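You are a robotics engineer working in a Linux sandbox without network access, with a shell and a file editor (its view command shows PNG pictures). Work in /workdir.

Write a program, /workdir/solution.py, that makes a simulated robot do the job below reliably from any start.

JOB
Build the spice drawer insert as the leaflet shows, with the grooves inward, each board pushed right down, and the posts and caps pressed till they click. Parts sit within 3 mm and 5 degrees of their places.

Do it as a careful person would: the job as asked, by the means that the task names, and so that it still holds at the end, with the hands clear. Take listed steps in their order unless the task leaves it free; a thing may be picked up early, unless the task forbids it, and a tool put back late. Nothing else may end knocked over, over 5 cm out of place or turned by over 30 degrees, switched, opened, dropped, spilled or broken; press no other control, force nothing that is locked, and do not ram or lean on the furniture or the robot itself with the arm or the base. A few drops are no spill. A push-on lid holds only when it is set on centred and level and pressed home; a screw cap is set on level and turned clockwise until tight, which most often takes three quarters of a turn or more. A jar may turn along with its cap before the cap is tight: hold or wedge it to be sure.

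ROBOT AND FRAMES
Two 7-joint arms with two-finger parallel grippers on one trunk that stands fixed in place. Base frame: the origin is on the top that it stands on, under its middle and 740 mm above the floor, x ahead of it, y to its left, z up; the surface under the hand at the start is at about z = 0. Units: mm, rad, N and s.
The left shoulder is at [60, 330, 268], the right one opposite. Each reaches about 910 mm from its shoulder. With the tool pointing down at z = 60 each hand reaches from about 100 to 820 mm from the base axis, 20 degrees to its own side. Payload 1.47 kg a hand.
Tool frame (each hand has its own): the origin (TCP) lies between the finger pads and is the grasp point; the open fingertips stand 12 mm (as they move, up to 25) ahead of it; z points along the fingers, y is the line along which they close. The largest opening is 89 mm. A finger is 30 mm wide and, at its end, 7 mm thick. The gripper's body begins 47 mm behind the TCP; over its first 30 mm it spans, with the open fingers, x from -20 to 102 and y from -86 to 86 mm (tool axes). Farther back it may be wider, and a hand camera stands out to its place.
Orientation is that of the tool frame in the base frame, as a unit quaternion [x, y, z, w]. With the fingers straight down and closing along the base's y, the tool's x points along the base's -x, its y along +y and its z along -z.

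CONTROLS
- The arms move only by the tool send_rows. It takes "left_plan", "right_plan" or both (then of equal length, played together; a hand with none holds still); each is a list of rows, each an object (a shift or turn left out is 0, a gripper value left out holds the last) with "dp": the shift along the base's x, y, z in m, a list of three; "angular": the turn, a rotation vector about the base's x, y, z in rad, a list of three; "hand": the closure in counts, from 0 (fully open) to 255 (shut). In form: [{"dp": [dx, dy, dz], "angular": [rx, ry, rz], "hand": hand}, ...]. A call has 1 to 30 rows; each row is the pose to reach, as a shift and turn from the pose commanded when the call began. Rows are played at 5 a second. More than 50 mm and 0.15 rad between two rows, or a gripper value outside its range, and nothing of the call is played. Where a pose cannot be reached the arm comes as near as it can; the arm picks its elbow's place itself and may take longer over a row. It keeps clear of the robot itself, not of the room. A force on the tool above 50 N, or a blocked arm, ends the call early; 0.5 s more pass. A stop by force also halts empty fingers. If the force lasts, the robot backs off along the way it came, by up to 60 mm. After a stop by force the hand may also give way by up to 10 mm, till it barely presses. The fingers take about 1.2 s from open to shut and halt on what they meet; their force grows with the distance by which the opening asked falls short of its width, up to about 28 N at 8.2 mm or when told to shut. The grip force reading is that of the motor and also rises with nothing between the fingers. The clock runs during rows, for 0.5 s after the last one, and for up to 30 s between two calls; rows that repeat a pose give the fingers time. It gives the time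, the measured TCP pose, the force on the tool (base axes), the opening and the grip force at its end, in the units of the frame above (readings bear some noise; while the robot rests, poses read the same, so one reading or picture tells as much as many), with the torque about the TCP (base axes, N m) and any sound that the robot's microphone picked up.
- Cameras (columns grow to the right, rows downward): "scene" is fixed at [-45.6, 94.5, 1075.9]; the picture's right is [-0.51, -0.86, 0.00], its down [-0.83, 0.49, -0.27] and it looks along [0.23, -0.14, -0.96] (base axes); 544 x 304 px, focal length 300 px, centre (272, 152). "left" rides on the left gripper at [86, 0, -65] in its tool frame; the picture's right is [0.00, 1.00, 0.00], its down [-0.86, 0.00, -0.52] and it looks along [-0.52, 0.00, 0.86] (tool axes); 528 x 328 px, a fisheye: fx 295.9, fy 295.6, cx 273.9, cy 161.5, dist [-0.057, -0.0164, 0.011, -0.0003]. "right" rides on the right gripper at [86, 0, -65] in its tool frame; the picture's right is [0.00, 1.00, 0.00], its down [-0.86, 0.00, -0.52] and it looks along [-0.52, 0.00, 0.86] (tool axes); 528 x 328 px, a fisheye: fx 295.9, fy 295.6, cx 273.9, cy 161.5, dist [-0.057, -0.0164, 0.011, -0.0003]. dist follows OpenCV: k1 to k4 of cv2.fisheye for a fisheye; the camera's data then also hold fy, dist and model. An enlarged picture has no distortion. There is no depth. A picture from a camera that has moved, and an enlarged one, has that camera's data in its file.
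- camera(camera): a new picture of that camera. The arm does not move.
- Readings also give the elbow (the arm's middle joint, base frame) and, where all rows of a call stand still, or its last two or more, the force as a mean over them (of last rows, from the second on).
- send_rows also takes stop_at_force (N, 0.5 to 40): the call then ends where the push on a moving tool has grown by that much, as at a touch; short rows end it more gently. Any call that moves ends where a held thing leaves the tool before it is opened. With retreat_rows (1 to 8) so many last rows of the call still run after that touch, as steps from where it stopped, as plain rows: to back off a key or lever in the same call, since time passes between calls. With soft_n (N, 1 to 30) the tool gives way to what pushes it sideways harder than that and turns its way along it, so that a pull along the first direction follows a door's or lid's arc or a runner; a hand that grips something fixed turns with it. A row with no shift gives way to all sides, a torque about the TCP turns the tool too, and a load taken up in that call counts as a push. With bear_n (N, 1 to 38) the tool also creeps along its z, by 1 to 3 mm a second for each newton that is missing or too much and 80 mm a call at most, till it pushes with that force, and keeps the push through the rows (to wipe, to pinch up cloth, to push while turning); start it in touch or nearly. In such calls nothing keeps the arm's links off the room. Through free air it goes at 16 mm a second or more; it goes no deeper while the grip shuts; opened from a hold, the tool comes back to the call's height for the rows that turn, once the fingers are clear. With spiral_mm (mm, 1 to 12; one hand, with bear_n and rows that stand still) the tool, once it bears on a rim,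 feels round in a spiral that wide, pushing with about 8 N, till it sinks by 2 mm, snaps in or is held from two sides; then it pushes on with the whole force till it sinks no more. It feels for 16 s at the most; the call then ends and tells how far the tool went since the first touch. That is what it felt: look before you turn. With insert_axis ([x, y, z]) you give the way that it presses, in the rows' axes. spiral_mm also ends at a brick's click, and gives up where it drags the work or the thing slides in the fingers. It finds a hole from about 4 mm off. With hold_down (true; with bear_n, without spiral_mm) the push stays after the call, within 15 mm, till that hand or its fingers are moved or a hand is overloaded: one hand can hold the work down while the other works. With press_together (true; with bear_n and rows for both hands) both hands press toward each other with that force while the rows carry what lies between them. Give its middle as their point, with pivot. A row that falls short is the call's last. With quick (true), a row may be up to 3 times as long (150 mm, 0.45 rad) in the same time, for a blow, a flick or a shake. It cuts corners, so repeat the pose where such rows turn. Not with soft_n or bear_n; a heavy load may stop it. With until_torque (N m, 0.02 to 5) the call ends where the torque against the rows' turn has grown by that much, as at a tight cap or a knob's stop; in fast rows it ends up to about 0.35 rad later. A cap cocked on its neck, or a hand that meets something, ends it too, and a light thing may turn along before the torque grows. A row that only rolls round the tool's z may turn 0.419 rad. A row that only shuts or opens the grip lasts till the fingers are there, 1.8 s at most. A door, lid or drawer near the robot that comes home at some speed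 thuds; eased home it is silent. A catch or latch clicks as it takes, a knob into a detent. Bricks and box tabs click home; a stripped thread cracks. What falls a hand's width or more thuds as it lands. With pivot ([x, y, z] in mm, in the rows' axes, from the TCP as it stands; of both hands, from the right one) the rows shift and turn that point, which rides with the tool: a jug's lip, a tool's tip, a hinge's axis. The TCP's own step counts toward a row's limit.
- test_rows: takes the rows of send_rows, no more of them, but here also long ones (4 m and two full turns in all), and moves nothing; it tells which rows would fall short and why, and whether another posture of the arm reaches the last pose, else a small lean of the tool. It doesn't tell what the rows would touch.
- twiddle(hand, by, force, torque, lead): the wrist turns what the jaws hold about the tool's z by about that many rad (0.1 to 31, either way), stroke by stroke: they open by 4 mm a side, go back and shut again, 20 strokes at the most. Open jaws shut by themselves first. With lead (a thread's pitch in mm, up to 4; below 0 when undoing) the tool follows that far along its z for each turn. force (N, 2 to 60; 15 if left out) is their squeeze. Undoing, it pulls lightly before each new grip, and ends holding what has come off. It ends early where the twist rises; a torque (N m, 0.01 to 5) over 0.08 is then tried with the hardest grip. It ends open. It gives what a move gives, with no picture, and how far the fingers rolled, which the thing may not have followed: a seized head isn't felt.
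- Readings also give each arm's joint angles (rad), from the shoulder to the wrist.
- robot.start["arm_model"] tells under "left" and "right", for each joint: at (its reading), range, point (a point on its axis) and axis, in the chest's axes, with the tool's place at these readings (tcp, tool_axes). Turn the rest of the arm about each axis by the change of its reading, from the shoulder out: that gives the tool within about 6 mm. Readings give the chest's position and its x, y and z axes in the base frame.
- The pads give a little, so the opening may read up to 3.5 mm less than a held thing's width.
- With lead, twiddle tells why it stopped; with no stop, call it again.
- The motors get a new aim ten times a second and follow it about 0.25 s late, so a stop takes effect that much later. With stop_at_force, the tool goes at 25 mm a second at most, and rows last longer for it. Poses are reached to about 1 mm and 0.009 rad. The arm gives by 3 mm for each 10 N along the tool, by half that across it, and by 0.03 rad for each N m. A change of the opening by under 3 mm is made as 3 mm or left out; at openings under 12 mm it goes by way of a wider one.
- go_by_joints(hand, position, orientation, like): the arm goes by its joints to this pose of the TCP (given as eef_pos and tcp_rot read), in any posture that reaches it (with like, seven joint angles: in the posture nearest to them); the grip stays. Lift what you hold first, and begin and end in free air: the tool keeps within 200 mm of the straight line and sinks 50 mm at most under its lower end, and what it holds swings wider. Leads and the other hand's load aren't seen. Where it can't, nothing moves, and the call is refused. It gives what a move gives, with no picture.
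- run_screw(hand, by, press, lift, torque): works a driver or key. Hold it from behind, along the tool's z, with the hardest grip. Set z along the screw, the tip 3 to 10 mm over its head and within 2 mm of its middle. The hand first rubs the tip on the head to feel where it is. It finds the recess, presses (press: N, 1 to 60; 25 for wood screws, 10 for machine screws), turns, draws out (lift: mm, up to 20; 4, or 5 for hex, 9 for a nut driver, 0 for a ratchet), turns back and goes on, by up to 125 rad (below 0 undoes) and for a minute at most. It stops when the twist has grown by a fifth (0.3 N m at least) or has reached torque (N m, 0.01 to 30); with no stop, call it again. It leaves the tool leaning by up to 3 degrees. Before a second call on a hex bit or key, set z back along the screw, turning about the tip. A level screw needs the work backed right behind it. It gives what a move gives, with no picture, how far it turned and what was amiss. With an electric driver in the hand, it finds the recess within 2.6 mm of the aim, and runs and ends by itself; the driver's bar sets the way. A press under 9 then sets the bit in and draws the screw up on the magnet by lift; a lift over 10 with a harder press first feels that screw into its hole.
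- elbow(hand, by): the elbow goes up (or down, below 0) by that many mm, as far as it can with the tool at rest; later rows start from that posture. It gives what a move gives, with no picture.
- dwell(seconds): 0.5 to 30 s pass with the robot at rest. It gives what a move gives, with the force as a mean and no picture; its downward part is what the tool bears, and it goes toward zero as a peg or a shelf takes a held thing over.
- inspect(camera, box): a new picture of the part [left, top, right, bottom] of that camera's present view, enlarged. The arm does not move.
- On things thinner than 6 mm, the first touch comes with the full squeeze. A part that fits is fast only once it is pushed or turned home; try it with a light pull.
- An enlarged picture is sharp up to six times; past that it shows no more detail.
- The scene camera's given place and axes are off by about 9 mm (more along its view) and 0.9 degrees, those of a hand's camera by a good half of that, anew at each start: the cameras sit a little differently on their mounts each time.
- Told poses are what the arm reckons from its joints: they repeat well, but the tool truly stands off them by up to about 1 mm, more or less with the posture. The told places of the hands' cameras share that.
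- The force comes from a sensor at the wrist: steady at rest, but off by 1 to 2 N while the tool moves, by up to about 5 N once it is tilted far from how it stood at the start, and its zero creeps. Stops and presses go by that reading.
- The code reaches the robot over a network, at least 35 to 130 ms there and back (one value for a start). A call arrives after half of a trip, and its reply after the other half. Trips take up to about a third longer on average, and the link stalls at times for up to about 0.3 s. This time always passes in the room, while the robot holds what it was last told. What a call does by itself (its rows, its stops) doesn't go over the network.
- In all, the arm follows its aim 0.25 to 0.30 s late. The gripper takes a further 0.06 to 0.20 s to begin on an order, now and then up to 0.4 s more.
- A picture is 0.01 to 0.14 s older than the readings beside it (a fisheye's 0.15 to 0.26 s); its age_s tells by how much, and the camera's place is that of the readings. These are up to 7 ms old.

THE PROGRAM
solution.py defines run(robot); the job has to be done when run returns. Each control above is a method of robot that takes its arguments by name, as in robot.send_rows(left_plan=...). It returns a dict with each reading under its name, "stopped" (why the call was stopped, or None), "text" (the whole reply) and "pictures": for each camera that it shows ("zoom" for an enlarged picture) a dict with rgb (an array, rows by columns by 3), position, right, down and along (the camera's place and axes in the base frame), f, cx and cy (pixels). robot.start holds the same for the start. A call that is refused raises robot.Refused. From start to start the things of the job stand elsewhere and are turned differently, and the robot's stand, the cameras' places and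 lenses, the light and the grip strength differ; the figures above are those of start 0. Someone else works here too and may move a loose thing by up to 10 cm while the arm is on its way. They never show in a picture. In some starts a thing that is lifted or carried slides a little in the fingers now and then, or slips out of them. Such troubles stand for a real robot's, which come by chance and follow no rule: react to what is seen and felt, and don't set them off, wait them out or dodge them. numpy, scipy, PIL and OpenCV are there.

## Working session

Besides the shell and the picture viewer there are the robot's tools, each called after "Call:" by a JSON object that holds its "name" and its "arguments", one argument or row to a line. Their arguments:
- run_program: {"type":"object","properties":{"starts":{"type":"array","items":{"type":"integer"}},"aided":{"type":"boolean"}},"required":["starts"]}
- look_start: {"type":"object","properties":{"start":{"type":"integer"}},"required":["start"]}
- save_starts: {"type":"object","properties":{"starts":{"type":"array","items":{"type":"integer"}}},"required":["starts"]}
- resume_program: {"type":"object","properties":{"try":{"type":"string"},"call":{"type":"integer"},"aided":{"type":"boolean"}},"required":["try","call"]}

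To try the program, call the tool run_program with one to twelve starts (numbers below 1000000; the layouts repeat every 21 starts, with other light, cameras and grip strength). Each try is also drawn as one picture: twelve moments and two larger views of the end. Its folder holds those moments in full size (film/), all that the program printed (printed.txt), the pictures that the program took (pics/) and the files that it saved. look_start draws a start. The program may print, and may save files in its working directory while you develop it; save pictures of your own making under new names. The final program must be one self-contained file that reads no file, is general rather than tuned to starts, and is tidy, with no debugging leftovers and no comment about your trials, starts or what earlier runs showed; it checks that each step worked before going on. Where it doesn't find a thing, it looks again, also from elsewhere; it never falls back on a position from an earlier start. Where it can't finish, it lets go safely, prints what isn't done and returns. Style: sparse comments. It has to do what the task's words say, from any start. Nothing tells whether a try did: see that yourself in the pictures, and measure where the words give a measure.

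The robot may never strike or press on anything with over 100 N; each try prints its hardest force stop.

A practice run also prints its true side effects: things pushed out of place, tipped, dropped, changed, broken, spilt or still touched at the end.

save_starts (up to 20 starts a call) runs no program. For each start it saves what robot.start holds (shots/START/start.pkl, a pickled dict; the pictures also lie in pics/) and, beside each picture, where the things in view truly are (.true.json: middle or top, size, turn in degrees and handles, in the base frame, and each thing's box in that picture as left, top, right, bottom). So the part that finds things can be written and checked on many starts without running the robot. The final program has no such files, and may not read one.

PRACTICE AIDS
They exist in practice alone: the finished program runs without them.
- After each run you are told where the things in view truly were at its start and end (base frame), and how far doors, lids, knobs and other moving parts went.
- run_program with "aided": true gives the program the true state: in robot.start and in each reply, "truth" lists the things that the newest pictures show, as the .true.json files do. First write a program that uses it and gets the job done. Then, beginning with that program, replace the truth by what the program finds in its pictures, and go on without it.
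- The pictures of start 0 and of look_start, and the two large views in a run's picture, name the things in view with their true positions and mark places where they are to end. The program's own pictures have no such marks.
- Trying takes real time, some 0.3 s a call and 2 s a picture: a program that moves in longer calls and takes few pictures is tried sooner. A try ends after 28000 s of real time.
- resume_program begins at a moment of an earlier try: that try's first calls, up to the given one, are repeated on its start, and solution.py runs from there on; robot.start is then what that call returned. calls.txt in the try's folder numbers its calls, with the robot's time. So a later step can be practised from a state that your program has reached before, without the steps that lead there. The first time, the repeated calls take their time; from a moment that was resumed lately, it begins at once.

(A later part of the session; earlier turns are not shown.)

```bash
cd /workdir && wc -l src/*.py && cat mk.sh && cat src/a_core.py src/b_see.py
```

```text
   220 src/a_core.py
   276 src/b_see.py
   247 src/c_parts.py
   203 src/c_stray.py
   176 src/d_arm.py
    91 src/e_room.py
   955 src/f_job.py
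  2168 total
#!/bin/bash
cd /workdir; cat src/[a-z]*.py $@ exp/devwrap.py > solution.py; python -m py_compile solution.py; wc -l solution.py
"""Builds the spice drawer insert: posts, sides, dividers and caps, in the leaflet's order."""
import collections
import contextlib
import copy
import functools
import itertools

import cv2
import numpy as np
from scipy.ndimage import gaussian_filter1d
from scipy.spatial.transform import Rotation

DOWN = np.diag([-1.0, 1.0, -1.0])
LENS = np.array([[0.0, -0.8561, -0.5168, 86.2], [1.0, 0.0, 0.0, 0.0],
                 [0.0, -0.5168, 0.8561, -64.6], [0.0, 0.0, 0.0, 1.0]])
MOUNT_PRIOR = (0.5, 0.5, 0.5, 0.25, 0.25, 0.25)
TIP = 25.3
TABLE = (-104, 684, -774, 410)
COLUMN = (60, 330)


class Trouble(Exception):
    """A step did not go as planned."""


class Short(Trouble):
    """An arm could not follow its path."""


class Lost(Trouble):
    """A part is not where it was last seen."""


class Stuck(Lost):
    """No part of a kind can be taken."""


# ---------------------------------------------------------------- geometry

def rot(axis, deg):
    return Rotation.from_euler(axis, deg, degrees=True).as_matrix()


def frame(p=(0, 0, 0), R=None):
    T = np.eye(4)
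    T[:3, 3] = p
    if R is not None:
        T[:3, :3] = R
    return T


def flat(x, y, yaw=0.0, z=0.0):
    return frame((x, y, z), rot('z', yaw))


def inv(T):
    return frame(-T[:3, :3].T @ T[:3, 3], T[:3, :3].T)


def apply(T, P):
    return np.asarray(P, float) @ T[:3, :3].T + T[:3, 3]


def moved(T, dx=0.0, dy=0.0, dz=0.0):
    return frame((dx, dy, dz)) @ T


def at_height(T, z):
    return moved(T, dz=z - T[2, 3])


def twist(v):
    """Frame from a shift in mm and a rotation vector in mrad."""
    return frame(v[:3], Rotation.from_rotvec(np.asarray(v[3:6]) / 1000).as_matrix())


def gap(A, B):
    """Shift and rotation vector that take A to B."""
    return B[:3, 3] - A[:3, 3], Rotation.from_matrix(B[:3, :3] @ A[:3, :3].T).as_rotvec()


def near(A, B, mm, deg):
    d, w = gap(A, B)
    return norm(d) <= mm and norm(w) <= np.radians(deg)


def blend(A, B, t):
    d, w = gap(A, B)
    return frame(A[:3, 3] + t * d, Rotation.from_rotvec(t * w).as_matrix() @ A[:3, :3])


def nudged(T, v):
    """T shifted by v[:3] and turned about its own origin by the rotation vector v[3:]."""
    return frame(T[:3, 3] + v[:3], Rotation.from_rotvec(v[3:]).as_matrix() @ T[:3, :3])


def fill(path, step, turn):
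    """Poses along a path, after its first one, at most a step and a turn apart."""
    poses = []
    for A, B in zip(path, path[1:]):
        d, w = gap(A, B)
        n = int(np.ceil(max(norm(d) / step, norm(w) / turn) - 1e-6))
        poses += [blend(A, B, k / n) for k in range(1, n + 1)]
    return poses


def thinned(path, n):
    return [path[k] for k in np.unique(np.linspace(0, len(path) - 1, n).round().astype(int))]


def norm(v):
    return np.linalg.norm(v, axis=-1)


def wrap(deg, period=360.0):
    return (deg + period / 2) % period - period / 2


def yaw_of(T):
    return np.degrees(np.arctan2(T[1, 0], T[0, 0]))


def wrist(yaw, lean=0.0, roll=0.0):
    """Tool axes; a positive lean raises the camera's side, and without a roll the jaws close level."""
    return Rotation.from_euler('ZYX', (yaw, lean, roll), degrees=True).as_matrix() @ DOWN


def wrist_angles(T):
    R = T[:3, :3] @ DOWN
    yaw = np.degrees(np.arctan2(-R[0, 1], R[1, 1]) if abs(R[2, 1]) < abs(R[2, 0]) else np.arctan2(R[1, 0], R[0, 0]))
    R = rot('z', -yaw) @ R
    return np.r_[yaw, np.degrees(np.arctan2(-R[(2, 1), (0, 2)], R[(0, 1), (0, 1)]))]


def eye_pose(eye, yaw, lean):
    R = wrist(yaw, lean)
    return frame(np.asarray(eye, float) - R @ LENS[:3, 3], R)


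def view_pose(point, dist, yaw, lean, above=6.0):
    """Tool pose from which the point shows a little above the picture's middle."""
    R = wrist(yaw, lean)
    a = np.radians(above)
    return frame(np.asarray(point, float) - R @ apply(LENS, (0, -dist * np.sin(a), dist * np.cos(a))), R)


def within(T, P, a, b):
    q = apply(inv(T), P)
    return (np.abs(q[..., 0]) < a) & (np.abs(q[..., 1]) < b)


def box(lo, hi):
    lo, hi = np.array(lo, float), np.array(hi, float)
    return frame((lo + hi) / 2), np.abs(hi - lo) / 2


def posed(T, boxes):
    return [(T @ B, half) for B, half in boxes]


def skin(boxes, step):
    """Points on the faces of the boxes."""
    points = []
    for T, half in boxes:
        P = np.stack(np.meshgrid(*(np.linspace(-h, h, int(2 * h / step) + 2) for h in half)), -1).reshape(-1, 3)
        points.append(apply(T, P[(np.abs(P) > half - 1e-6).any(1)]))
    return np.concatenate(points)


def inside(P, boxes, grow=0.0):
    """Which points lie in one of the boxes."""
    out = np.zeros(P.shape[:-1], bool)
    for T, half in boxes:
        out |= (np.abs(apply(inv(T), P)) < half + grow).all(-1)
    return out


def hidden(eye, P, boxes, grow=0.0):
    """Which points lie behind one of the boxes as seen from the eye."""
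    out = np.zeros(P.shape[:-1], bool)
    for T, half in boxes:
        o = (eye - T[:3, 3]) @ T[:3, :3]
        d = (P - eye) @ T[:3, :3]
        d = np.where(np.abs(d) < 1e-9, 1e-9, d)
        a, b = (-half - grow - o) / d, (half + grow - o) / d
        near, far = np.minimum(a, b).max(-1), np.maximum(a, b).min(-1)
        out |= (near < far) & (far > 0) & (near < 1)
    return out


def tip_reach(width):
    return float(np.interp(width, [0, 25, 47, 68, 89], [24.6, TIP, 23.6, 19.2, 12.3]))


def finger_boxes(width):
    tip, y, boxes = tip_reach(width), width / 2, []
    for s in (1, -1):
        boxes += [box((-16.5, s * y, tip - 42), (16.5, s * (y + 7), tip)),
                  box((-8, s * y, tip - 42), (8, s * (y + 13), tip - 11)),
                  box((-17, s * y, tip - 62), (17, s * (y + 19), tip - 36)),
                  box((-17, s * y, tip - 95), (17, s * min(y + 53, 87), tip - 58))]
    return boxes


def hand_boxes(width):
    """The fingers, the gripper, its camera and the wrist."""
    return finger_boxes(width) + [box((-30, -56, -62), (30, 56, -35)), box((-41, -56, -152), (41, 56, -60)),
                                  box((-60, -25, -118), (-30, 25, -73)), box((38, -30, -125), (116, 30, -62)),
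                                  box((60, -30, -62), (104, 30, -44)), box((-46, -46, -292), (46, 46, -150))]


@functools.lru_cache
def hand_points(width):
    boxes = hand_boxes(width)
    return np.r_[skin(boxes[:8], 7), skin(boxes[8:-1], 10), skin(boxes[-1:], 16)]


RING = np.array([rot('z', a) @ ((76, 0, -247) + rot('y', b) @ (52, 0, 0)) for a in range(0, 360, 8) for b in range(0, 360, 20)])


# ---------------------------------------------------------------- pictures

class Camera:
    """What is learnt about a hand camera: how it sits on its mount and how it shows the table's colour."""

    def __init__(self):
        self.mount = np.zeros(6)
        self.table = None


class View:
    """A hand camera's picture, with the tool pose that it was taken from."""

    def __init__(self, pic, camera, width):
        self.rgb = np.asarray(pic['rgb'], np.float32)
        u, _, v = np.linalg.svd(np.array([pic['right'], pic['down'], pic['along']], float).T)
        self.told = frame(pic['position'], u @ v)
        self.tool = self.told @ inv(LENS)
        self.dist = pic.get('dist') if pic.get('model') == 'fisheye' else None
        self.f = np.array([pic['f'], pic.get('fy') or pic['f']], float)
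        self.c = np.array([pic['cx'], pic['cy']], float) - (0.0 if self.dist is None else 0.45)
        self.size = np.array(self.rgb.shape[1::-1])
        self.blockers = posed(self.tool, finger_boxes(width))
        self.camera, self.maps, self.smalls = camera, {}, None
        if camera.table is None:
            camera.table = self.table_colour()

    @property
    def cam(self):
        return self.told @ twist(self.camera.mount)

    @property
    def eye(self):
        return self.cam[:3, 3]

    @property
    def area(self):
        """The part of the table that lies near enough to show well."""
        x, y, _ = self.eye
        return max(x - 260, TABLE[0]), min(x + 260, TABLE[1]), max(y - 240, TABLE[2]), min(y + 240, TABLE[3])

    def without(self, load):
        """The view less what the load, if any, takes up of it."""
        view = copy.copy(self)
        view.blockers = self.blockers + (load.boxes(self.tool) if load else [])
        return view

    def px(self, P, cam=None):
        cam = self.cam if cam is None else cam
        q = (np.asarray(P, float) - cam[:3, 3]) @ cam[:3, :3]
        if self.dist is None:
            return self.c + self.f * q[..., :2] / np.maximum(q[..., 2:], 1e-3)
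        r = np.maximum(np.hypot(q[..., 0], q[..., 1]), 1e-9)
        a = np.minimum(np.arctan2(r, q[..., 2]), 1.5)
        k, a2 = self.dist, a * a
        a = a * (1 + a2 * (k[0] + a2 * (k[1] + a2 * (k[2] + a2 * k[3]))))
        return self.c + self.f * q[..., :2] * (a / r)[..., None]

    def inside(self, uv, margin=1.0):
        ok = ((uv >= margin) & (uv <= self.size - 1 - margin)).all(-1)
        return ok if self.dist is None else ok & (norm(uv - self.c) < 285 - margin)

    def shows(self, P, margin=1.0, grow=2.0):
        P = np.asarray(P, float)
        return self.inside(self.px(P), margin) & ~hidden(self.eye, P, self.blockers, grow)

    def sample(self, image, uv):
        shape = uv.shape[:-1]
        uv = uv.reshape(-1, 2).astype(np.float32)
        n = len(uv)
        uv = np.concatenate([uv, np.zeros((1024 - n % 1024, 2), np.float32)]).reshape(-1, 1024, 2)
        out = cv2.remap(image, uv, None, cv2.INTER_LINEAR, borderMode=cv2.BORDER_REPLICATE)
        return out.reshape((-1,) + image.shape[2:])[:n].reshape(shape + image.shape[2:])

    def mean(self, kind, P):
        """The mean of a map over those of the points that show."""
        P = np.asarray(P, float).reshape(-1, 3)
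        P = P[self.shows(P)]
        return float(self.sample(self[kind], self.px(P)).mean()) if len(P) else np.nan

    def table_colour(self):
        P = grid((0, 600, -700, 380), 8.0, 0.0)
        c = np.log(self.sample(cv2.blur(self.rgb, (3, 3)), self.px(P))[self.shows(P)] + 2)
        c = c[c[:, 1] > np.percentile(c[:, 1], 25)]
        red = c[:, 0] - c[:, 1]
        return np.exp(np.median(c[np.abs(red - np.percentile(red, 15)) < 0.06], 0)).astype(np.float32)

    def __getitem__(self, kind):
        """A map of the picture, with the colours taken relative to the table's."""
        if not self.maps:
            rel = (self.rgb + 2) / self.camera.table
            r, g, b = np.log(cv2.GaussianBlur(rel, (0, 0), 0.7 if self.dist is not None else 1.5)).transpose(2, 0, 1)
            wood, grey = ramp(r - b, 0.14, 0.32), ramp((r + b) / 2 - g, 0.05, 0.14)
            table = (1 - wood) * (1 - grey)
            level = np.median(g[table > 0.8]) if (table > 0.8).mean() > 0.05 else 0.0
            dark, redness = ramp(level - g, 0.35, 0.7), r - g - 0.2 * (g - level)
            r, g, b = (rel / np.exp(level)).transpose(2, 0, 1)
            self.maps = dict(wood=wood, table=table, metal=grey * (1 - wood) * (1 - dark), black=grey * (1 - wood) * dark,
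                             bright=0.55 * r + 0.35 * g + 0.1 * b, timber=r - 0.75 * b, steel=3 * (b - 0.85 * g),
                             shade=-(r + g + b) / 3, pale=wood * (1 - dark), redness=redness, colour=np.dstack([r, g, b]))
        return np.ascontiguousarray(self.maps[kind], np.float32)


def ramp(x, lo, hi):
    return np.clip((x - lo) / (hi - lo), 0, 1)


def grid(area, res, z):
    x, y = np.meshgrid(np.arange(area[0], area[1], res), np.arange(area[2], area[3], res))
    return np.stack([x, y, np.full_like(x, z)], -1)


def around(T, r):
    return T[0, 3] - r, T[0, 3] + r, T[1, 3] - r, T[1, 3] + r


def rect(a, b, x=0.0, y=0.0):
    return np.array([(x - a, y - b), (x + a, y - b), (x + a, y + b), (x - a, y + b)], float)


def disc(r, n=24):
    a = np.arange(n) * 2 * np.pi / n
    return r * np.c_[np.cos(a), np.sin(a)]


def stencil(polygons, yaw, res, half):
    size = 2 * half + 1
    fine = np.zeros((4 * size, 4 * size), np.uint8)
    for p in polygons:
        uv = 4 * (p @ rot('z', yaw)[:2, :2].T / res + half) + 1.5
        cv2.fillPoly(fine, [np.round(16 * uv).astype(np.int32)], 255, shift=4)
    return cv2.resize(fine, (size, size), interpolation=cv2.INTER_AREA).astype(np.float32) / 255


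def match(image, seen, P, cores, rims, yaws, apart, count=1):
    """Places on a level grid where the image is high within all cores and low in all rims, as (score, pose)."""
    res = P[0, 1, 0] - P[0, 0, 0]
    half = int(max(norm(p).max() for p in cores + rims) / res) + 1
    seen = seen.astype(np.float32)
    best, turn = np.full(seen.shape, -1.0), np.zeros(seen.shape)

    def mean(kernel, unseen):
        weight = cv2.filter2D(seen, -1, kernel / kernel.sum(), borderType=cv2.BORDER_CONSTANT)
        total = cv2.filter2D(image * seen, -1, kernel / kernel.sum(), borderType=cv2.BORDER_CONSTANT)
        return np.where(weight > 0.5, total / np.maximum(weight, 0.5), unseen)

    for yaw in yaws:
        outside = 1 - stencil(cores, yaw, res, half)
        score = (np.min([mean(stencil([p], yaw, res, half), -9) for p in cores], 0)
                 - np.max([mean(stencil([p], yaw, res, half) * outside, 9) for p in rims], 0))
        turn, best = np.where(score > best, yaw, turn), np.maximum(score, best)
    found = []
    for _ in range(count):
        k = np.unravel_index(best.argmax(), best.shape)
        if best[k] > 0:
            found.append((float(best[k]), flat(P[k][0], P[k][1], turn[k], P[k][2])))
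        best[norm(P[..., :2] - P[k][:2]) < apart] = -1
    return found


def scan(view, kind, area, res, z, *args):
    """Matches on a level plane in one of the view's maps, with the grey feet of the arms' columns blanked out."""
    P = grid(area, res, z)
    x, y, _ = np.moveaxis(view.eye + (P - view.eye) * (view.eye[2] - 8) / (view.eye[2] - z), -1, 0)
    clear = np.hypot(x - COLUMN[0], np.abs(y) - COLUMN[1]) > 66
    return match(view.sample(view[kind], view.px(P)) * clear, view.shows(P), P, *args)


class Outline:
    """Points on a thing's edges, with the edge's direction and the side on which the picture is higher."""

    def __init__(self, kind):
        self.kind = kind
        self.P, self.along, self.high = np.zeros((3, 0, 3))

    def line(self, a, b, high, step, trim=0.0):
        a, b = np.array(a, float), np.array(b, float)
        length = norm(b - a)
        n = max(1, round((length - 2 * trim) / step))
        t = trim + (np.arange(n) + 0.5) * (length - 2 * trim) / n
        along = np.tile((b - a) / length, (n, 1))
        self.P = np.r_[self.P, a + t[:, None] * along]
        self.along, self.high = np.r_[self.along, along], np.r_[self.high, np.tile(high, (n, 1))]
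        return self

    def loop(self, polygon, z, step, sign=1, trim=0.0, skip=()):
        """The edges of a level, anticlockwise polygon; the picture is higher inside it if the sign is positive."""
        for k, (a, b) in enumerate(zip(polygon, np.roll(polygon, -1, 0))):
            if k not in skip:
                self.line((*a, z), (*b, z), sign * np.array([a[1] - b[1], b[0] - a[0], 0]) / norm(b - a), step, trim)
        return self

    def join(self, other, T):
        self.P, R = np.r_[self.P, apply(T, other.P)], T[:3, :3].T
        self.along, self.high = np.r_[self.along, other.along @ R], np.r_[self.high, other.high @ R]


def silhouette(kind, corners, eye):
    """The outline of a convex body as seen from the eye; the picture is higher inside it."""
    middle = corners.mean(0)
    axes = np.linalg.svd((middle - eye)[None])[2]
    q = (corners - eye) @ axes.T
    rim = corners[cv2.convexHull((q[:, 1:] / q[:, :1]).astype(np.float32), returnPoints=False)[:, 0]]
    outline = Outline(kind)
    for a, b in zip(rim, np.roll(rim, -1, 0)):
        n = np.cross(b - a, a - eye)
        outline.line(a, b, n * np.sign(n @ (middle - a)) / norm(n), 1.5)
    return outline


def find_edges(view, outline, T, reach, blockers=()):
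    """Looks for each edge point within reach (mm) of its expected place.

    Gives the points tried, which of them were found, where in the picture, the normals there and pixels per mm.
    """
    P = apply(T, outline.P)
    uv = view.px(P)
    tried = np.flatnonzero(view.shows(P, 4, 1.0) & ~hidden(view.eye, P, blockers, 0.8))
    P, uv = P[tried], uv[tried]
    t = view.px(P + 0.1 * outline.along[tried] @ T[:3, :3].T) - uv
    t /= norm(t)[:, None] + 1e-9
    n = np.c_[-t[:, 1], t[:, 0]]
    scale = ((view.px(P + 0.1 * outline.high[tried] @ T[:3, :3].T) - uv) * n).sum(1) / 0.1
    n, scale = n * np.sign(scale)[:, None], np.abs(scale)
    radius = np.clip(reach * scale, 1.5, 45)
    s = np.arange(-radius.max(initial=2) - 4, radius.max(initial=2) + 4, 0.5)
    xy = uv[:, None, None] + s[:, None, None] * n[:, None, None] + np.arange(-2.0, 3)[:, None] * t[:, None, None]
    slope = 2 * gaussian_filter1d(view.sample(view[outline.kind], xy).mean(2), 2 if view.dist is not None else 3, 1, order=1)
    slope = norm(slope) if outline.kind == 'colour' else slope
    peak = (slope >= np.roll(slope, 1, 1)) & (slope >= np.roll(slope, -1, 1)) & (np.abs(s) <= radius[:, None])
    k = (peak * np.sqrt(np.maximum(slope, 0)) * (1 - 0.5 * (s / radius[:, None]) ** 2)).argmax(1).clip(1, len(s) - 2)
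    i = np.arange(len(k))
    a, b, c = slope[i, k - 1], slope[i, k], slope[i, k + 1]
    at = uv + n * (s[k] + 0.25 * np.clip((a - c) / np.minimum(a - 2 * b + c, -1e-9), -1, 1))[:, None]
    return tried, peak[i, k] & (b > 0.012) & view.inside(at, 2), at, n, scale


def fit(views, outline, T, free, reaches, blockers=(), camera=None):
    """Moves a thing (and the mount of a camera, if given) until its edges meet those in the pictures.

    The free motions are indices into its own shift and turn. Gives the pose and the share of edge points that agree.
    """
    free, share = list(free), 0.0
    for reach in reaches:
        seen = [(view, *find_edges(view, outline, T, reach, blockers)) for view in views]
        if sum(ok.sum() for _, _, ok, *_ in seen) < 8:
            return T, 0.0

        def placed(x):
            v = np.zeros(6)
            v[free] = x[:len(free)]
            return T @ twist(v)

        def misses(x):
            out, Q = [], apply(placed(x), outline.P)
            for view, tried, ok, at, n, scale in seen:
                cam = view.told @ twist(x[-6:]) if camera else view.cam
                miss = ((view.px(Q[tried[ok]], cam) - at[ok]) * n[ok]).sum(1)
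                out.append(miss / np.maximum(0.25 * reach * scale[ok], 0.4))
            return np.concatenate(out)

        x = np.r_[np.zeros(len(free)), camera.mount if camera else []]
        prior = np.r_[np.where(np.array(free) < 3, 0.5 / reach, 0.007), MOUNT_PRIOR if camera else []] ** 2
        miss = misses(x)
        J = np.stack([(misses(x + step) - miss) / 0.01 for step in 0.01 * np.eye(len(x))], 1)
        for k in range(8):
            Jw = J / (1 + (miss / max(1, 4 - k)) ** 2)[:, None]
            x = x - np.linalg.solve(Jw.T @ J + np.diag(prior), Jw.T @ miss + prior * x)
            miss = misses(x)
        T = placed(x)
        if camera:
            camera.mount = x[-6:]
        share = (np.abs(miss) < 2).sum() / sum(len(tried) for _, tried, *_ in seen)
    return T, share
```

```bash
cd /workdir && sed -n 1,480p src/f_job.py
```

```text
# ---------------------------------------------------------------- the bench

OPEN, SAG, HOVER = 89, 12, 60
POSTURE = (0, -0.4, 0, 2.0, 0, 1.5, -1.57)
SURVEY = {'right': [((310, -180, 440), -90, 24), ((335, 75, 370), -90, 24), ((300, -445, 350), -90, 24),
                    ((440, -510, 400), -100, 8), ((140, -590, 400), -160, 24)],
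          'left': [((150, 160, 420), 70, 24), ((440, 190, 420), 90, 24)]}
CALIBRATION = {'right': [((70, -90, 300), -60, 30), ((-60, -10, 290), -25, 0), ((0, 130, 300), -90, 0),
                         ((0, 80, 230), -100, 35), ((110, 0, 260), -175, 0), ((60, 20, 210), -100, 35)],
               'left': [((-40, 110, 300), 20, 20), ((0, 60, 240), 90, 35), ((-20, 130, 300), -90, 0),
                        ((90, 20, 280), 170, 10)]}
RING_VIEWS = (-60, 50), (-60, 0), (0, 0), (60, 0), (60, 50), (0, 45)
HAUNTS = (340, -470), (360, 130), (230, 250), (60, 130), (90, -160), (130, -590)


class Bench:
    """Knows where things are, and moves the hands among them."""

    def __init__(self, robot):
        self.arms = self.left, self.right = Arm(robot, 'left'), Arm(robot, 'right')
        self.ground = ground_heights(self.arms)
        self.base, self.loose, self.fitted, self.trail = None, [], [], []

    def busy(self):
        return next((arm for arm in self.arms if arm.load), None)

    def boxes(self, base=None, but=None):
        base = self.base if base is None else base
        return [b for things, T in ((self.loose, np.eye(4)), (self.fitted, base)) for thing in things if thing is not but for b in thing.boxes(T)]

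    def solids(self, but=None):
        return [] if self.base is None else self.boxes(but=but) + posed(self.base, BASE_BODY)

    def relief(self, but=None):
        return Relief(self.ground, self.solids(but))

    def go(self, arm, T, hand=None):
        """Takes a hand, with what it holds, over everything to the pose."""
        self.park(self.arms[arm is self.left])
        if not self.travel(arm, T, hand):
            self.home(arm)
            if not self.travel(arm, T, hand):
                raise Trouble('there is no clear way')

    def above(self, arm, T, height, hand, least):
        """Takes a hand over the pose: to the height and opening that are wished, or else to those that were tested."""
        self.park(self.arms[arm is self.left])
        if not self.travel(arm, moved(T, dz=height), hand):
            self.go(arm, moved(T, dz=HOVER), least)

    def travel(self, arm, T, hand=None, relief=None):
        path = self.way(arm, T, max(arm.width, hand or 0), arm.load, relief or self.relief())
        if not path:
            return False
        arm.parked = False
        try:
            arm.follow(path, hand=hand)
        except Short:
            return False
        arm.lift_elbow()
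        return True

    def way(self, arm, T, opening, load, relief, lead=(), then=()):
        """A clear path to the pose that the arm can follow, between a lead and a sequel if they are given, or None.

        A cap, which would roll away if it fell far, stays as low as it can.
        """
        A, low = lead[-1] if lead else arm.aim, load and load.kind is CAP
        load = skin(load.boxes(), 6) if load else np.zeros((0, 3))
        wide = [at_height(arm.outward(Q, 340), max(Q[2, 3], 200)) for Q in (A, T)]
        ahead = [at_height(moved(Q, dx=max(0, 240 - Q[0, 3])), max(Q[2, 3], 150)) for Q in (A, T)]
        for via, delay in (([], 0), (wide, 0), ([], 0.3), (wide, 0.4), (ahead, 0))[:4 + (min(A[0, 3], T[0, 3]) < 150)]:
            poses = [Q for a, b in zip([A] + via, via + [T]) for Q in arm.swing(a, b, delay)]
            if low and not via:
                poses[:-1] = [at_height(Q, min(Q[2, 3], A[2, 3])) for Q in poses[:-1]]
            path = relief.over(poses, [np.r_[arm.points(Q, opening), apply(moved(Q, dz=-SAG), load)] for Q in poses])
            if path:
                verdict = arm.reaches([*lead, *thinned(path, 30 - len(lead) - len(then)), *then], opening)
                if verdict is not None:
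                    return path if verdict else None
        return None

    def approach(self, arm, T, opening, load, relief, lead=()):
        """A few poses that lead over to the pose, down to it and up again, or None if the arm has no leeway there."""
        inward = (arm.shoulder - T[:3, 3]) * (1, 1, 0)
        then = [moved(T, *(4 * inward / norm(inward) - (0, 0, 2))), moved(T, dz=HOVER)]
        path = self.way(arm, then[-1], opening, load, relief, lead, then)
        return path and thinned(path, 10) + then

    def home(self, arm):
        """Takes the arm to its usual posture, high above the table."""
        T = frame((360, 200 * arm.side, 330) if arm.load else (330, 330 * arm.side, 360), wrist(90 * arm.side))
        if not self.travel(arm, T):
            arm.rise(T[2, 3] - arm.aim[2, 3])
        arm.parked = False
        arm.jump(T, POSTURE)

    def park(self, arm):
        if not arm.parked:
            T = frame((290, 510 * arm.side, 330), wrist(130 * arm.side))
            if not self.travel(arm, T) or arm.wound():
                self.home(arm)
                self.travel(arm, T)
            arm.parked = True

    def wake(self):
        for arm in self.arms:
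            x, y, _ = arm.pose[:3, 3]
            arm.follow([frame((min(x, 380), y, 370), arm.pose[:3, :3])], 45, hand=OPEN)
        for arm in self.arms:
            arm.jump(frame((330, 330 * arm.side, 350), wrist(90 * arm.side)), POSTURE)

    def visit(self, arm, T, relief):
        """Takes the hand to the pose if it can be there."""
        hand = None if arm.load else OPEN
        return arm.strain(T) + relief.crowding(arm.points(T, OPEN)) < np.inf and self.travel(arm, T, hand, relief)

    def tour(self, arm, poses, insist=False):
        """Pictures from those of the poses that the arm can take, if it is to insist also by way of its home."""
        views, relief = [], self.relief()
        self.park(self.arms[arm is self.left])
        if arm.wound():
            self.home(arm)
        for T in poses:
            there = self.visit(arm, T, relief)
            if insist and not there:
                self.home(arm)
                there = self.visit(arm, T, relief)
            if there:
                views.append(arm.look().without(arm.load))
            else:
                log('skipped view', T[:3, 3], relief.crowding(arm.points(T, OPEN)))
        return views

    def survey(self, turn):
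        return [view for arm in (self.left, self.right) for view in self.tour(
            arm, [eye_pose(eye, yaw + turn, lean) for eye, yaw, lean in SURVEY[arm.name]], True)]

    def get_to_know(self, turn):
        """Finds the base, learns how the cameras sit, maps the table and finds the parts."""
        views = self.survey(turn)
        self.base = next((T for T in map(spot_base, views[2:] + views[:2]) if T is not None), None)
        if self.base is None:
            raise Lost('the base was not found')
        self.ground, self.loose = ground_heights(self.arms, views, self.base), []
        for arm in (self.left, self.right):
            poses = [eye_pose(self.base[:3, 3] + offset, yaw, lean) for offset, yaw, lean in CALIBRATION[arm.name]]
            more = self.tour(arm, poses)
            base, share = fit(more, BASE_EDGES, self.base, (0, 1, 2, 5), (14, 11, 8, 5, 3, 2, 1.2, 1.2), camera=arm.camera)
            log('cal', arm.name, len(more), base[:3, 3], round(yaw_of(base), 2), round(share, 2), arm.camera.mount)
            if share < 0.85 or len(more) < 3:
                arm.camera.mount = np.zeros(6)
                raise Lost('the base did not show clearly')
            self.base = base
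        self.ground = ground_heights(self.arms, views, self.base)
        self.note(views, BOARDS)
        log('loose', sorted(collections.Counter(t.kind.name + t.kind.__class__.__name__[0] for t in self.loose).items()))

    def ring(self, point, turn):
        """Pictures of a place from several sides."""
        arm = self.left if point[1] > 60 else self.right
        yaw = np.degrees(np.arctan2(*(arm.shoulder[:2] - point)[::-1])) + turn
        return self.tour(arm, [view_pose((*point, 30), 310, yaw + side, lean) for side, lean in RING_VIEWS])

    def overlook(self, arm, turn):
        """Pictures of the base."""
        poses = [view_pose(self.base[:3, 3], 340, yaw * arm.side + turn, lean) for yaw, lean in ((100, 24), (70, 10), (160, 10))]
        return self.tour(arm, poses, True)

    def missing(self):
        wanted = collections.Counter(kind.name for kind, _ in STEPS[len(self.fitted):])
        return wanted - collections.Counter(thing.kind.name for thing in self.loose)

    def take_stock(self, turn):
        """Looks over the table again for the base and the loose parts, and for missing ones first where things went wrong."""
        if self.busy():
            return self.find_base(self.overlook(self.busy(), turn))
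        views = self.survey(turn)
        self.find_base(views)
        self.loose = [thing for thing in self.loose if thing.kind in BOARDS]
        self.note(views)
        for place in (*self.trail, self.base[:2, 3], *HAUNTS):
            if not self.missing():
                break
            log('missing', dict(self.missing()), place)
            views += self.ring(place, turn)
            self.note(views)
            while self.seek(views):
                self.note(views)
        log('loose', sorted(collections.Counter(t.kind.name + t.kind.__class__.__name__[0] for t in self.loose).items()))

    def seek(self, views):
        """Looks for a missing board in any attitude; True if one was found."""
        boards = [board for board in BOARDS if board.name in self.missing()]
        if not boards:
            return False
        traces = [Traces(view, self.solids()) for view in views]
        edges = spot_edges(traces, self.relief())
        found = [(*Slab(board).spot(traces, edges), board) for board in boards]
        found += [(0.4, thing.pose, thing.kind) for view in views[::-1]
                  for thing in spot_boards(view, self.base, self.solids(), [board for board in boards if board.grooves])]
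        rating, T, board = max(found, key=lambda f: f[0])
        if rating > 0.34:
            P = skin(posed(T, board.body), 6)
            sunk = self.base[2, 3] * within(self.base, P, 146, 106) - P[:, 2]
            self.loose.append(astray(board, moved(T, dz=np.clip(sunk.max(), 0, 4))))
            log('found', board.name, round(rating, 2), (T @ board.body[0][0])[:3, 3], round(yaw_of(T)), 'tilt', round(np.degrees(np.arccos(T[2, 2]))), data=_state(self))
        return rating > 0.34

    def fit_base(self, views, T, reaches):
        """How well the views show the base and its fitted sides near that pose, and where."""
        outline = copy.copy(BASE_EDGES)
        for thing in self.fitted:
            if thing.kind in (LONG_SIDE, SHORT_SIDE):
                outline.join(thing.kind.sparse, thing.pose)
        return fit(views, outline, T, LEVEL, reaches, posed(frame((0, 0, -1)), self.boxes(T)))[::-1]

    def find_base(self, views):
        views, found = [view for view in views if view.camera is views[-1].camera], []
        spotted = [spot_base(view, len(self.fitted) > 6) for view in views[:4]]
        spotted = [at_height(T, self.base[2, 3]) @ flat(0, 0, 180 * (abs(wrap(yaw_of(T) - yaw_of(self.base))) > 90))
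                   for T in spotted if T is not None]
        for shift in ((0, 0, 0), *itertools.product((14, -14), (14, -14), (4, -4))):
            for T in [self.base] + spotted:
                found.append(self.fit_base(views, self.fit_base(views, T @ flat(*shift), (12, 8, 5))[1], (5, 3, 2, 1.2)))
            share, T = max(found, key=lambda f: f[0])
            if share > 0.75:
                break
        log('base', gap(self.base, T)[0], round(yaw_of(T) - yaw_of(self.base), 1), [round(f[0], 2) for f in found])
        if share < 0.55:
            raise Lost('the base was not found')
        self.base = T

    def floor(self, kind, T):
        """The height of what a post or cap rests on there."""
        if within(self.base, T[:3, 3], 150, 110):
            return self.base[2, 3]
        return 1.0 if kind is STANDING and self.ground_at(T, 16) > 0 else 0.0

    def inland(self, point, shift):
        """Whether the shift keeps the point well on the table, or takes it away from the edge."""
        ends = [np.clip(point[:2] + t * shift[:2], (-20, TABLE[2]), (TABLE[1] - 40, TABLE[3] - 40)) for t in (0, 1)]
        before, after = norm(point[:2] + np.outer((0, 1), shift[:2]) - ends)
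        return after == 0 or after < before - 10

    def ground_at(self, T, reach):
        (x, y), n = np.round((T[:2, 3] - ROOM[::2]) / 2).astype(int), reach // 2
        return self.ground[y - n:y + n + 1, x - n:x + n + 1].max()

    def note(self, views, boards=()):
        """Lists the loose posts and caps anew, and upright boards of the given kinds."""
        self.loose, found = [thing for thing in self.loose if not isinstance(thing.kind, Small)], []
        known = [b for thing in self.fitted for b in thing.boxes(self.base)]
        for view in views:
            found += [(2 + thing.kind.length / 1000 - norm(thing.pose[:2, 3] - view.eye[:2]) / 10000, thing)
                      for thing in spot_boards(view, self.base, known, boards)]
            if view.smalls is None:
                view.smalls = [(score, kind, T) for kind in (LYING, STANDING, CAP) for score, T in kind.spot(view, view.area)]
            found += [(score - norm(T[:2, 3] - view.eye[:2]) / 1000, Thing(kind, at_height(T, self.floor(kind, T))))
                      for score, kind, T in view.smalls if not hidden(view.eye, apply(T, (0, 0, kind.top)), known + NECK, 3)]
        for _, thing in sorted(found, key=lambda f: -f[0]):
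            P = skin([(B, half * 0.7) for B, half in thing.boxes()], 8)
            if ((thing.kind not in BOARDS or thing.kind.name in self.missing()) and 0 <= self.ground_at(thing.pose, 8) <= 20
                    and not inside(P, self.boxes(), 3).any()):
                self.loose.append(thing)

    def track(self, view):
        """Measures the base anew, if enough of it is in view; False where it is not in its place."""
        if view.shows(apply(self.base, BASE_EDGES.P)).sum() < 60:
            log('track: not in view')
            return True
        starts = [(0, 0, 6), (0, 0, 2), (3, 0, 3), (-3, 0, 3), (0, 3, 3), (0, -3, 3)]
        share, base = max((self.fit_base([view], self.base @ flat(x, y), (reach, min(reach, 3), 1.5, 1.2)) for x, y, reach in starts),
                          key=lambda f: f[0])
        log('track', gap(self.base, base)[0], round(yaw_of(base) - yaw_of(self.base), 2), round(share, 2))
        if share > 0.45:
            self.base = base
        return share > 0.45

    def examine(self, arm, thing):
        """The pose of a part that is about where it is listed, or None."""
        view, kind, T = arm.look(), thing.kind, thing.pose
        if isinstance(kind, Fallen):
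            return kind.measure(view, T, self.solids(but=thing))
        if kind in BOARDS:
            seen = kind.measure(view, T)
            return kind.spot(view, T) if seen is None else seen
        zoom = arm.zoom(view, kind.corners(T, 8))
        if zoom is None:
            return None
        turns = tuple(yaw_of(T) + np.arange(-12, 13, 4)) if kind is not CAP else (yaw_of(T),)
        starts = [Q for _, Q in kind.spot(zoom, around(T, 65), T[2, 3], 1, 1.0, turns) if norm(gap(T, Q)[0]) < 12]
        seen = next((Q for Q in (kind.measure(zoom, Q) for Q in starts + [T]) if Q is not None), None)
        log('examine', kind.name, len(starts), None if seen is None else (gap(T, seen)[0], round(wrap(yaw_of(seen) - yaw_of(T)), 1)), data=(kind.__class__.__name__, T, seen))
        return seen


# ---------------------------------------------------------------- a board into its grooves

RIM, STRIDE = 55.5, 2.4
ALONG, ACROSS, SKEW, DEPTH, DIP = np.eye(5)


class Entry:
    """Feels a tipped board into its grooves, one end after the other.

    A state tells where the first end's lower corner is (along, across, below the rim) and how the other one differs.
    """

    def __init__(self, arm, goal):
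        self.arm, self.size = arm, np.array([arm.load.kind.length / 2, 0, -arm.load.kind.height])
        self.state = -12 * (DEPTH + DIP)
        for yaw in (0, 180):
            self.held = arm.load.pose @ flat(0, 0, yaw)
            self.seat = goal @ self.held
            if arm.reaches([self.tool(self.state), self.tool(6 * DEPTH - 12 * DIP)]):
                break
        self.move(self.state)
        self.force, self.torque = arm.force, arm.torque

    def tool(self, state):
        along, across, skew, depth, dip = state
        R = Rotation.from_rotvec((0, -dip / 2 / self.size[0], -skew / 2 / self.size[0])).as_matrix()
        return self.seat @ frame(self.size + (along, across, RIM - depth), R) @ frame(-self.size) @ inv(self.held)

    def move(self, *states):
        self.state = states[-1]
        self.arm.send([self.tool(state) for state in states + states[-1:]])

    def bears(self, end):
        """The upward force on the first (1) or the other (-1) end."""
        other = self.held[:3, 3] + self.held[:3, :3] @ (self.size * (-end, 1, 1))
        moment = self.arm.torque - self.torque - np.cross(self.arm.pose[:3, :3] @ other / 1000, self.arm.force - self.force)
        return -end * moment @ self.seat[:3, 1] * 500 / self.size[0]

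    def probe(self, end, aside, down, strides):
        """Lowers an end by so many strides, trying further places to the sides as long as it comes to rest."""
        for shift in (0, 1, -2, 3, -4, 5, -6, 7, -8):
            if shift:
                lifted = self.state - 6 * down
                self.move(lifted, lifted + shift * aside, lifted + shift * aside, self.state + shift * aside)
            while self.bears(end) < 1.3:
                if strides == 0:
                    log('probe', end, self.state)
                    return True
                self.move(self.state + STRIDE * down)
                strides -= 1
            log('rests', end, self.state, round(self.bears(end), 1), round(self.bears(-end), 1))
            strides = max(strides, 1)
        return False

    def abut(self):
        """Slides the first end up to its groove's floor and eases it off again; gives where the board's middle is best."""
        while (self.force - self.arm.force) @ self.seat[:3, 0] < 1.5:
            if self.state @ ALONG > 5.5:
                raise Trouble('a board found no groove')
            self.move(self.state + 1.2 * ALONG)
        log('abut', self.state, (self.force - self.arm.force) @ self.seat[:3, :3])
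        floor, side = self.state @ ALONG, self.arm.load.kind.grooves
        self.move(self.state - (1.2 if side else 2.4) * ALONG)
        return floor - 1.2 if side else 0.3 * (floor - 4.2)

    def run(self):
        """Gives the tool's goal once both ends are in."""
        along = -1.2
        for _ in range(3):
            self.move(self.state - 12 * DEPTH, along * ALONG - 12 * (DEPTH + DIP), along * ALONG - 6 * DEPTH - 12 * DIP)
            if not self.probe(1, ACROSS, DEPTH, 5):
                along -= 2.4
                continue
            if self.bears(-1) > 1.3:
                break
            middle = self.abut()
            if self.probe(-1, SKEW, DIP, 5):
                self.move(self.state * (1 - ALONG) + middle * ALONG)
                return self.tool(self.state * (ALONG + ACROSS + SKEW) + RIM * DEPTH)
            along = self.state @ ALONG + 2
        raise Trouble('a board did not enter its grooves')


# ---------------------------------------------------------------- the job

STEPS = ([(STANDING, flat(x, y, 0, -11)) for x, y in SOCKETS]
         + [(LONG_SIDE, flat(0, y, 180 * (y > 0), 55)) for y in (95, -95)]
         + [(SHORT_SIDE, flat(x, 0, 90 * np.sign(x), 55)) for x in (135, -135)]
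         + [(LONG_DIVIDER, flat(0, y, 0, 50)) for y in (31.7, -31.7)]
         + [(SHORT_DIVIDER, flat(x, 0, 90, 50)) for x in (0, 67.5, -67.5)]
         + [(CAP, flat(x, y, 0, 56)) for x, y in SOCKETS])

TURNS = (0, 0, 0, 20, -20, 10, -10, 0, 15, -15)
RUBS = list(itertools.product((1.2, 2.2, 3.4, 4.6), (0, 180)))
HOPS = 1.2 * np.array([(1, 0), (-1, 0), (0, 1), (0, -1), (2, 0), (-2, 0), (1, 1), (-1, -1), (1, -1), (-1, 1)])

Choice = collections.namedtuple('Choice', 'cost tool part tag')


class Job(Bench):
    """Takes the parts to their seats, one by one."""

    def __init__(self, robot):
        super().__init__(robot)
        self.tried, self.ready, self.settled = collections.Counter(), False, np.eye(4)

    def ranked(self, arm, relief, items, grip, opening):
        """The items, (cost, pose of the part, tag), at which the hand fits, the cheapest first."""
        choices = [Choice(cost + arm.strain(T @ grip), T @ grip, T, tag) for cost, T, tag in items]
        choices = [c._replace(cost=c.cost + relief.crowding(arm.points(c.tool, opening))) for c in choices if c.cost < np.inf]
        return sorted((c for c in choices if c.cost < np.inf), key=lambda c: c.cost)

    def holds(self, arm, relief, sources, grasp):
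        """The ranked ways to use the grasp on one of the sources with nothing else between the jaws."""
        between = grid((-15, 16, -grasp.opening / 2, grasp.opening / 2), 3.0, tip_reach(grasp.opening) - 4)
        return [c for c in self.ranked(arm, relief, sources, grasp.pose, grasp.opening)
                if not (isinstance(c.tag.kind, Fallen) and inside(apply(c.tool, between), self.boxes(but=c.tag)).any())]

    @staticmethod
    def mark(arm, grasp):
        return arm.name, *np.round(grasp.pose[:3, 3] / 3)

    def plan(self, things, targets):
        """The arm, the thing and the grasp with which it is best taken to one of the targets, or None."""
        relief, kind, options, leads = self.relief(), things[0].kind, [], {}
        sources = [(thing.doubt, thing.pose @ turn, thing) for thing in things for turn in kind.turns]
        for arm, grasp in itertools.product(self.arms, kind.grasps):
            picks = self.holds(arm, relief, sources, grasp)
            cost = grasp.cost + kind.hands[arm.name] + 3 * self.tried[self.mark(arm, grasp)]
            options.append((cost, arm, grasp, picks, picks and self.ranked(arm, relief, targets, grasp.pose, grasp.width + 9)))
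        for _ in range(80):
            options = [option for option in options if option[3] and option[4]]
            if not options:
                break
            _c, arm, grasp, picks, places = min(options, key=lambda o: o[0] + o[3][0].cost + o[4][0].cost)
            self.park(self.arms[arm is self.left])
            if arm.wound():
                self.home(arm)
            key = picks[0].tool.tobytes() + arm.aim.tobytes()
            if key not in leads:
                leads[key] = self.approach(arm, picks[0].tool, grasp.opening, None, relief)
            if not leads[key]:
                del picks[0]
            elif not self.approach(arm, places[0].tool, grasp.width + 9, Thing(kind, inv(grasp.pose)), relief, leads[key]):
                del places[0]
            else:
                thing = picks[0].tag
                thing.pose = picks[0].part
                log('plan', arm.name, kind.name, _, np.round([_c, picks[0].cost, places[0].cost], 1), np.round(picks[0].tool[:2, 3]), np.round(wrist_angles(picks[0].tool)), np.round(wrist_angles(places[0].tool)))
                return arm, thing, grasp
        return None

    @staticmethod
    def lifted(thing):
        return [(0, moved(thing.pose, dz=80), None)]

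    def choose(self, kind, targets):
        """A plan for a part of the kind, which is first dragged into the open if need be."""
        things = [thing for thing in self.loose if thing.kind is kind]
        for k in range(3 if things else 0):
            choice = self.plan(things, targets)
            if choice:
                return choice
            awkward = (thing for thing in things if kind in (LYING, CAP) or not self.plan([thing], self.lifted(thing)))
            if k == 2 or not any(self.drag(thing) for thing in awkward):
                break
        raise Stuck(f'no {kind.name} can be taken')

    def pick(self, kind, targets):
        """Lifts a part of the kind so that it can be brought to one of the targets; gives the arm."""
        if self.busy():
            return self.busy()
        for _ in range(8):
            arm, thing, grasp = self.choose(kind, targets)
            T, mark = thing.pose @ grasp.pose, self.mark(arm, grasp)
            yaw, lean, _ = wrist_angles(T)
            self.tried[mark] += 1
            if kind is not LYING or lean > 0 or not self.visit(arm, view_pose(thing.pose[:3, 3], 190, yaw, 10), self.relief()):
                self.above(arm, T, 70 if isinstance(kind, Small) else 105, OPEN, grasp.opening)
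            expected, seen = thing.pose, self.examine(arm, thing)
            if seen is None:
                self.loose.remove(thing)
                raise Lost(f'a {kind.name} is not where it was')
```

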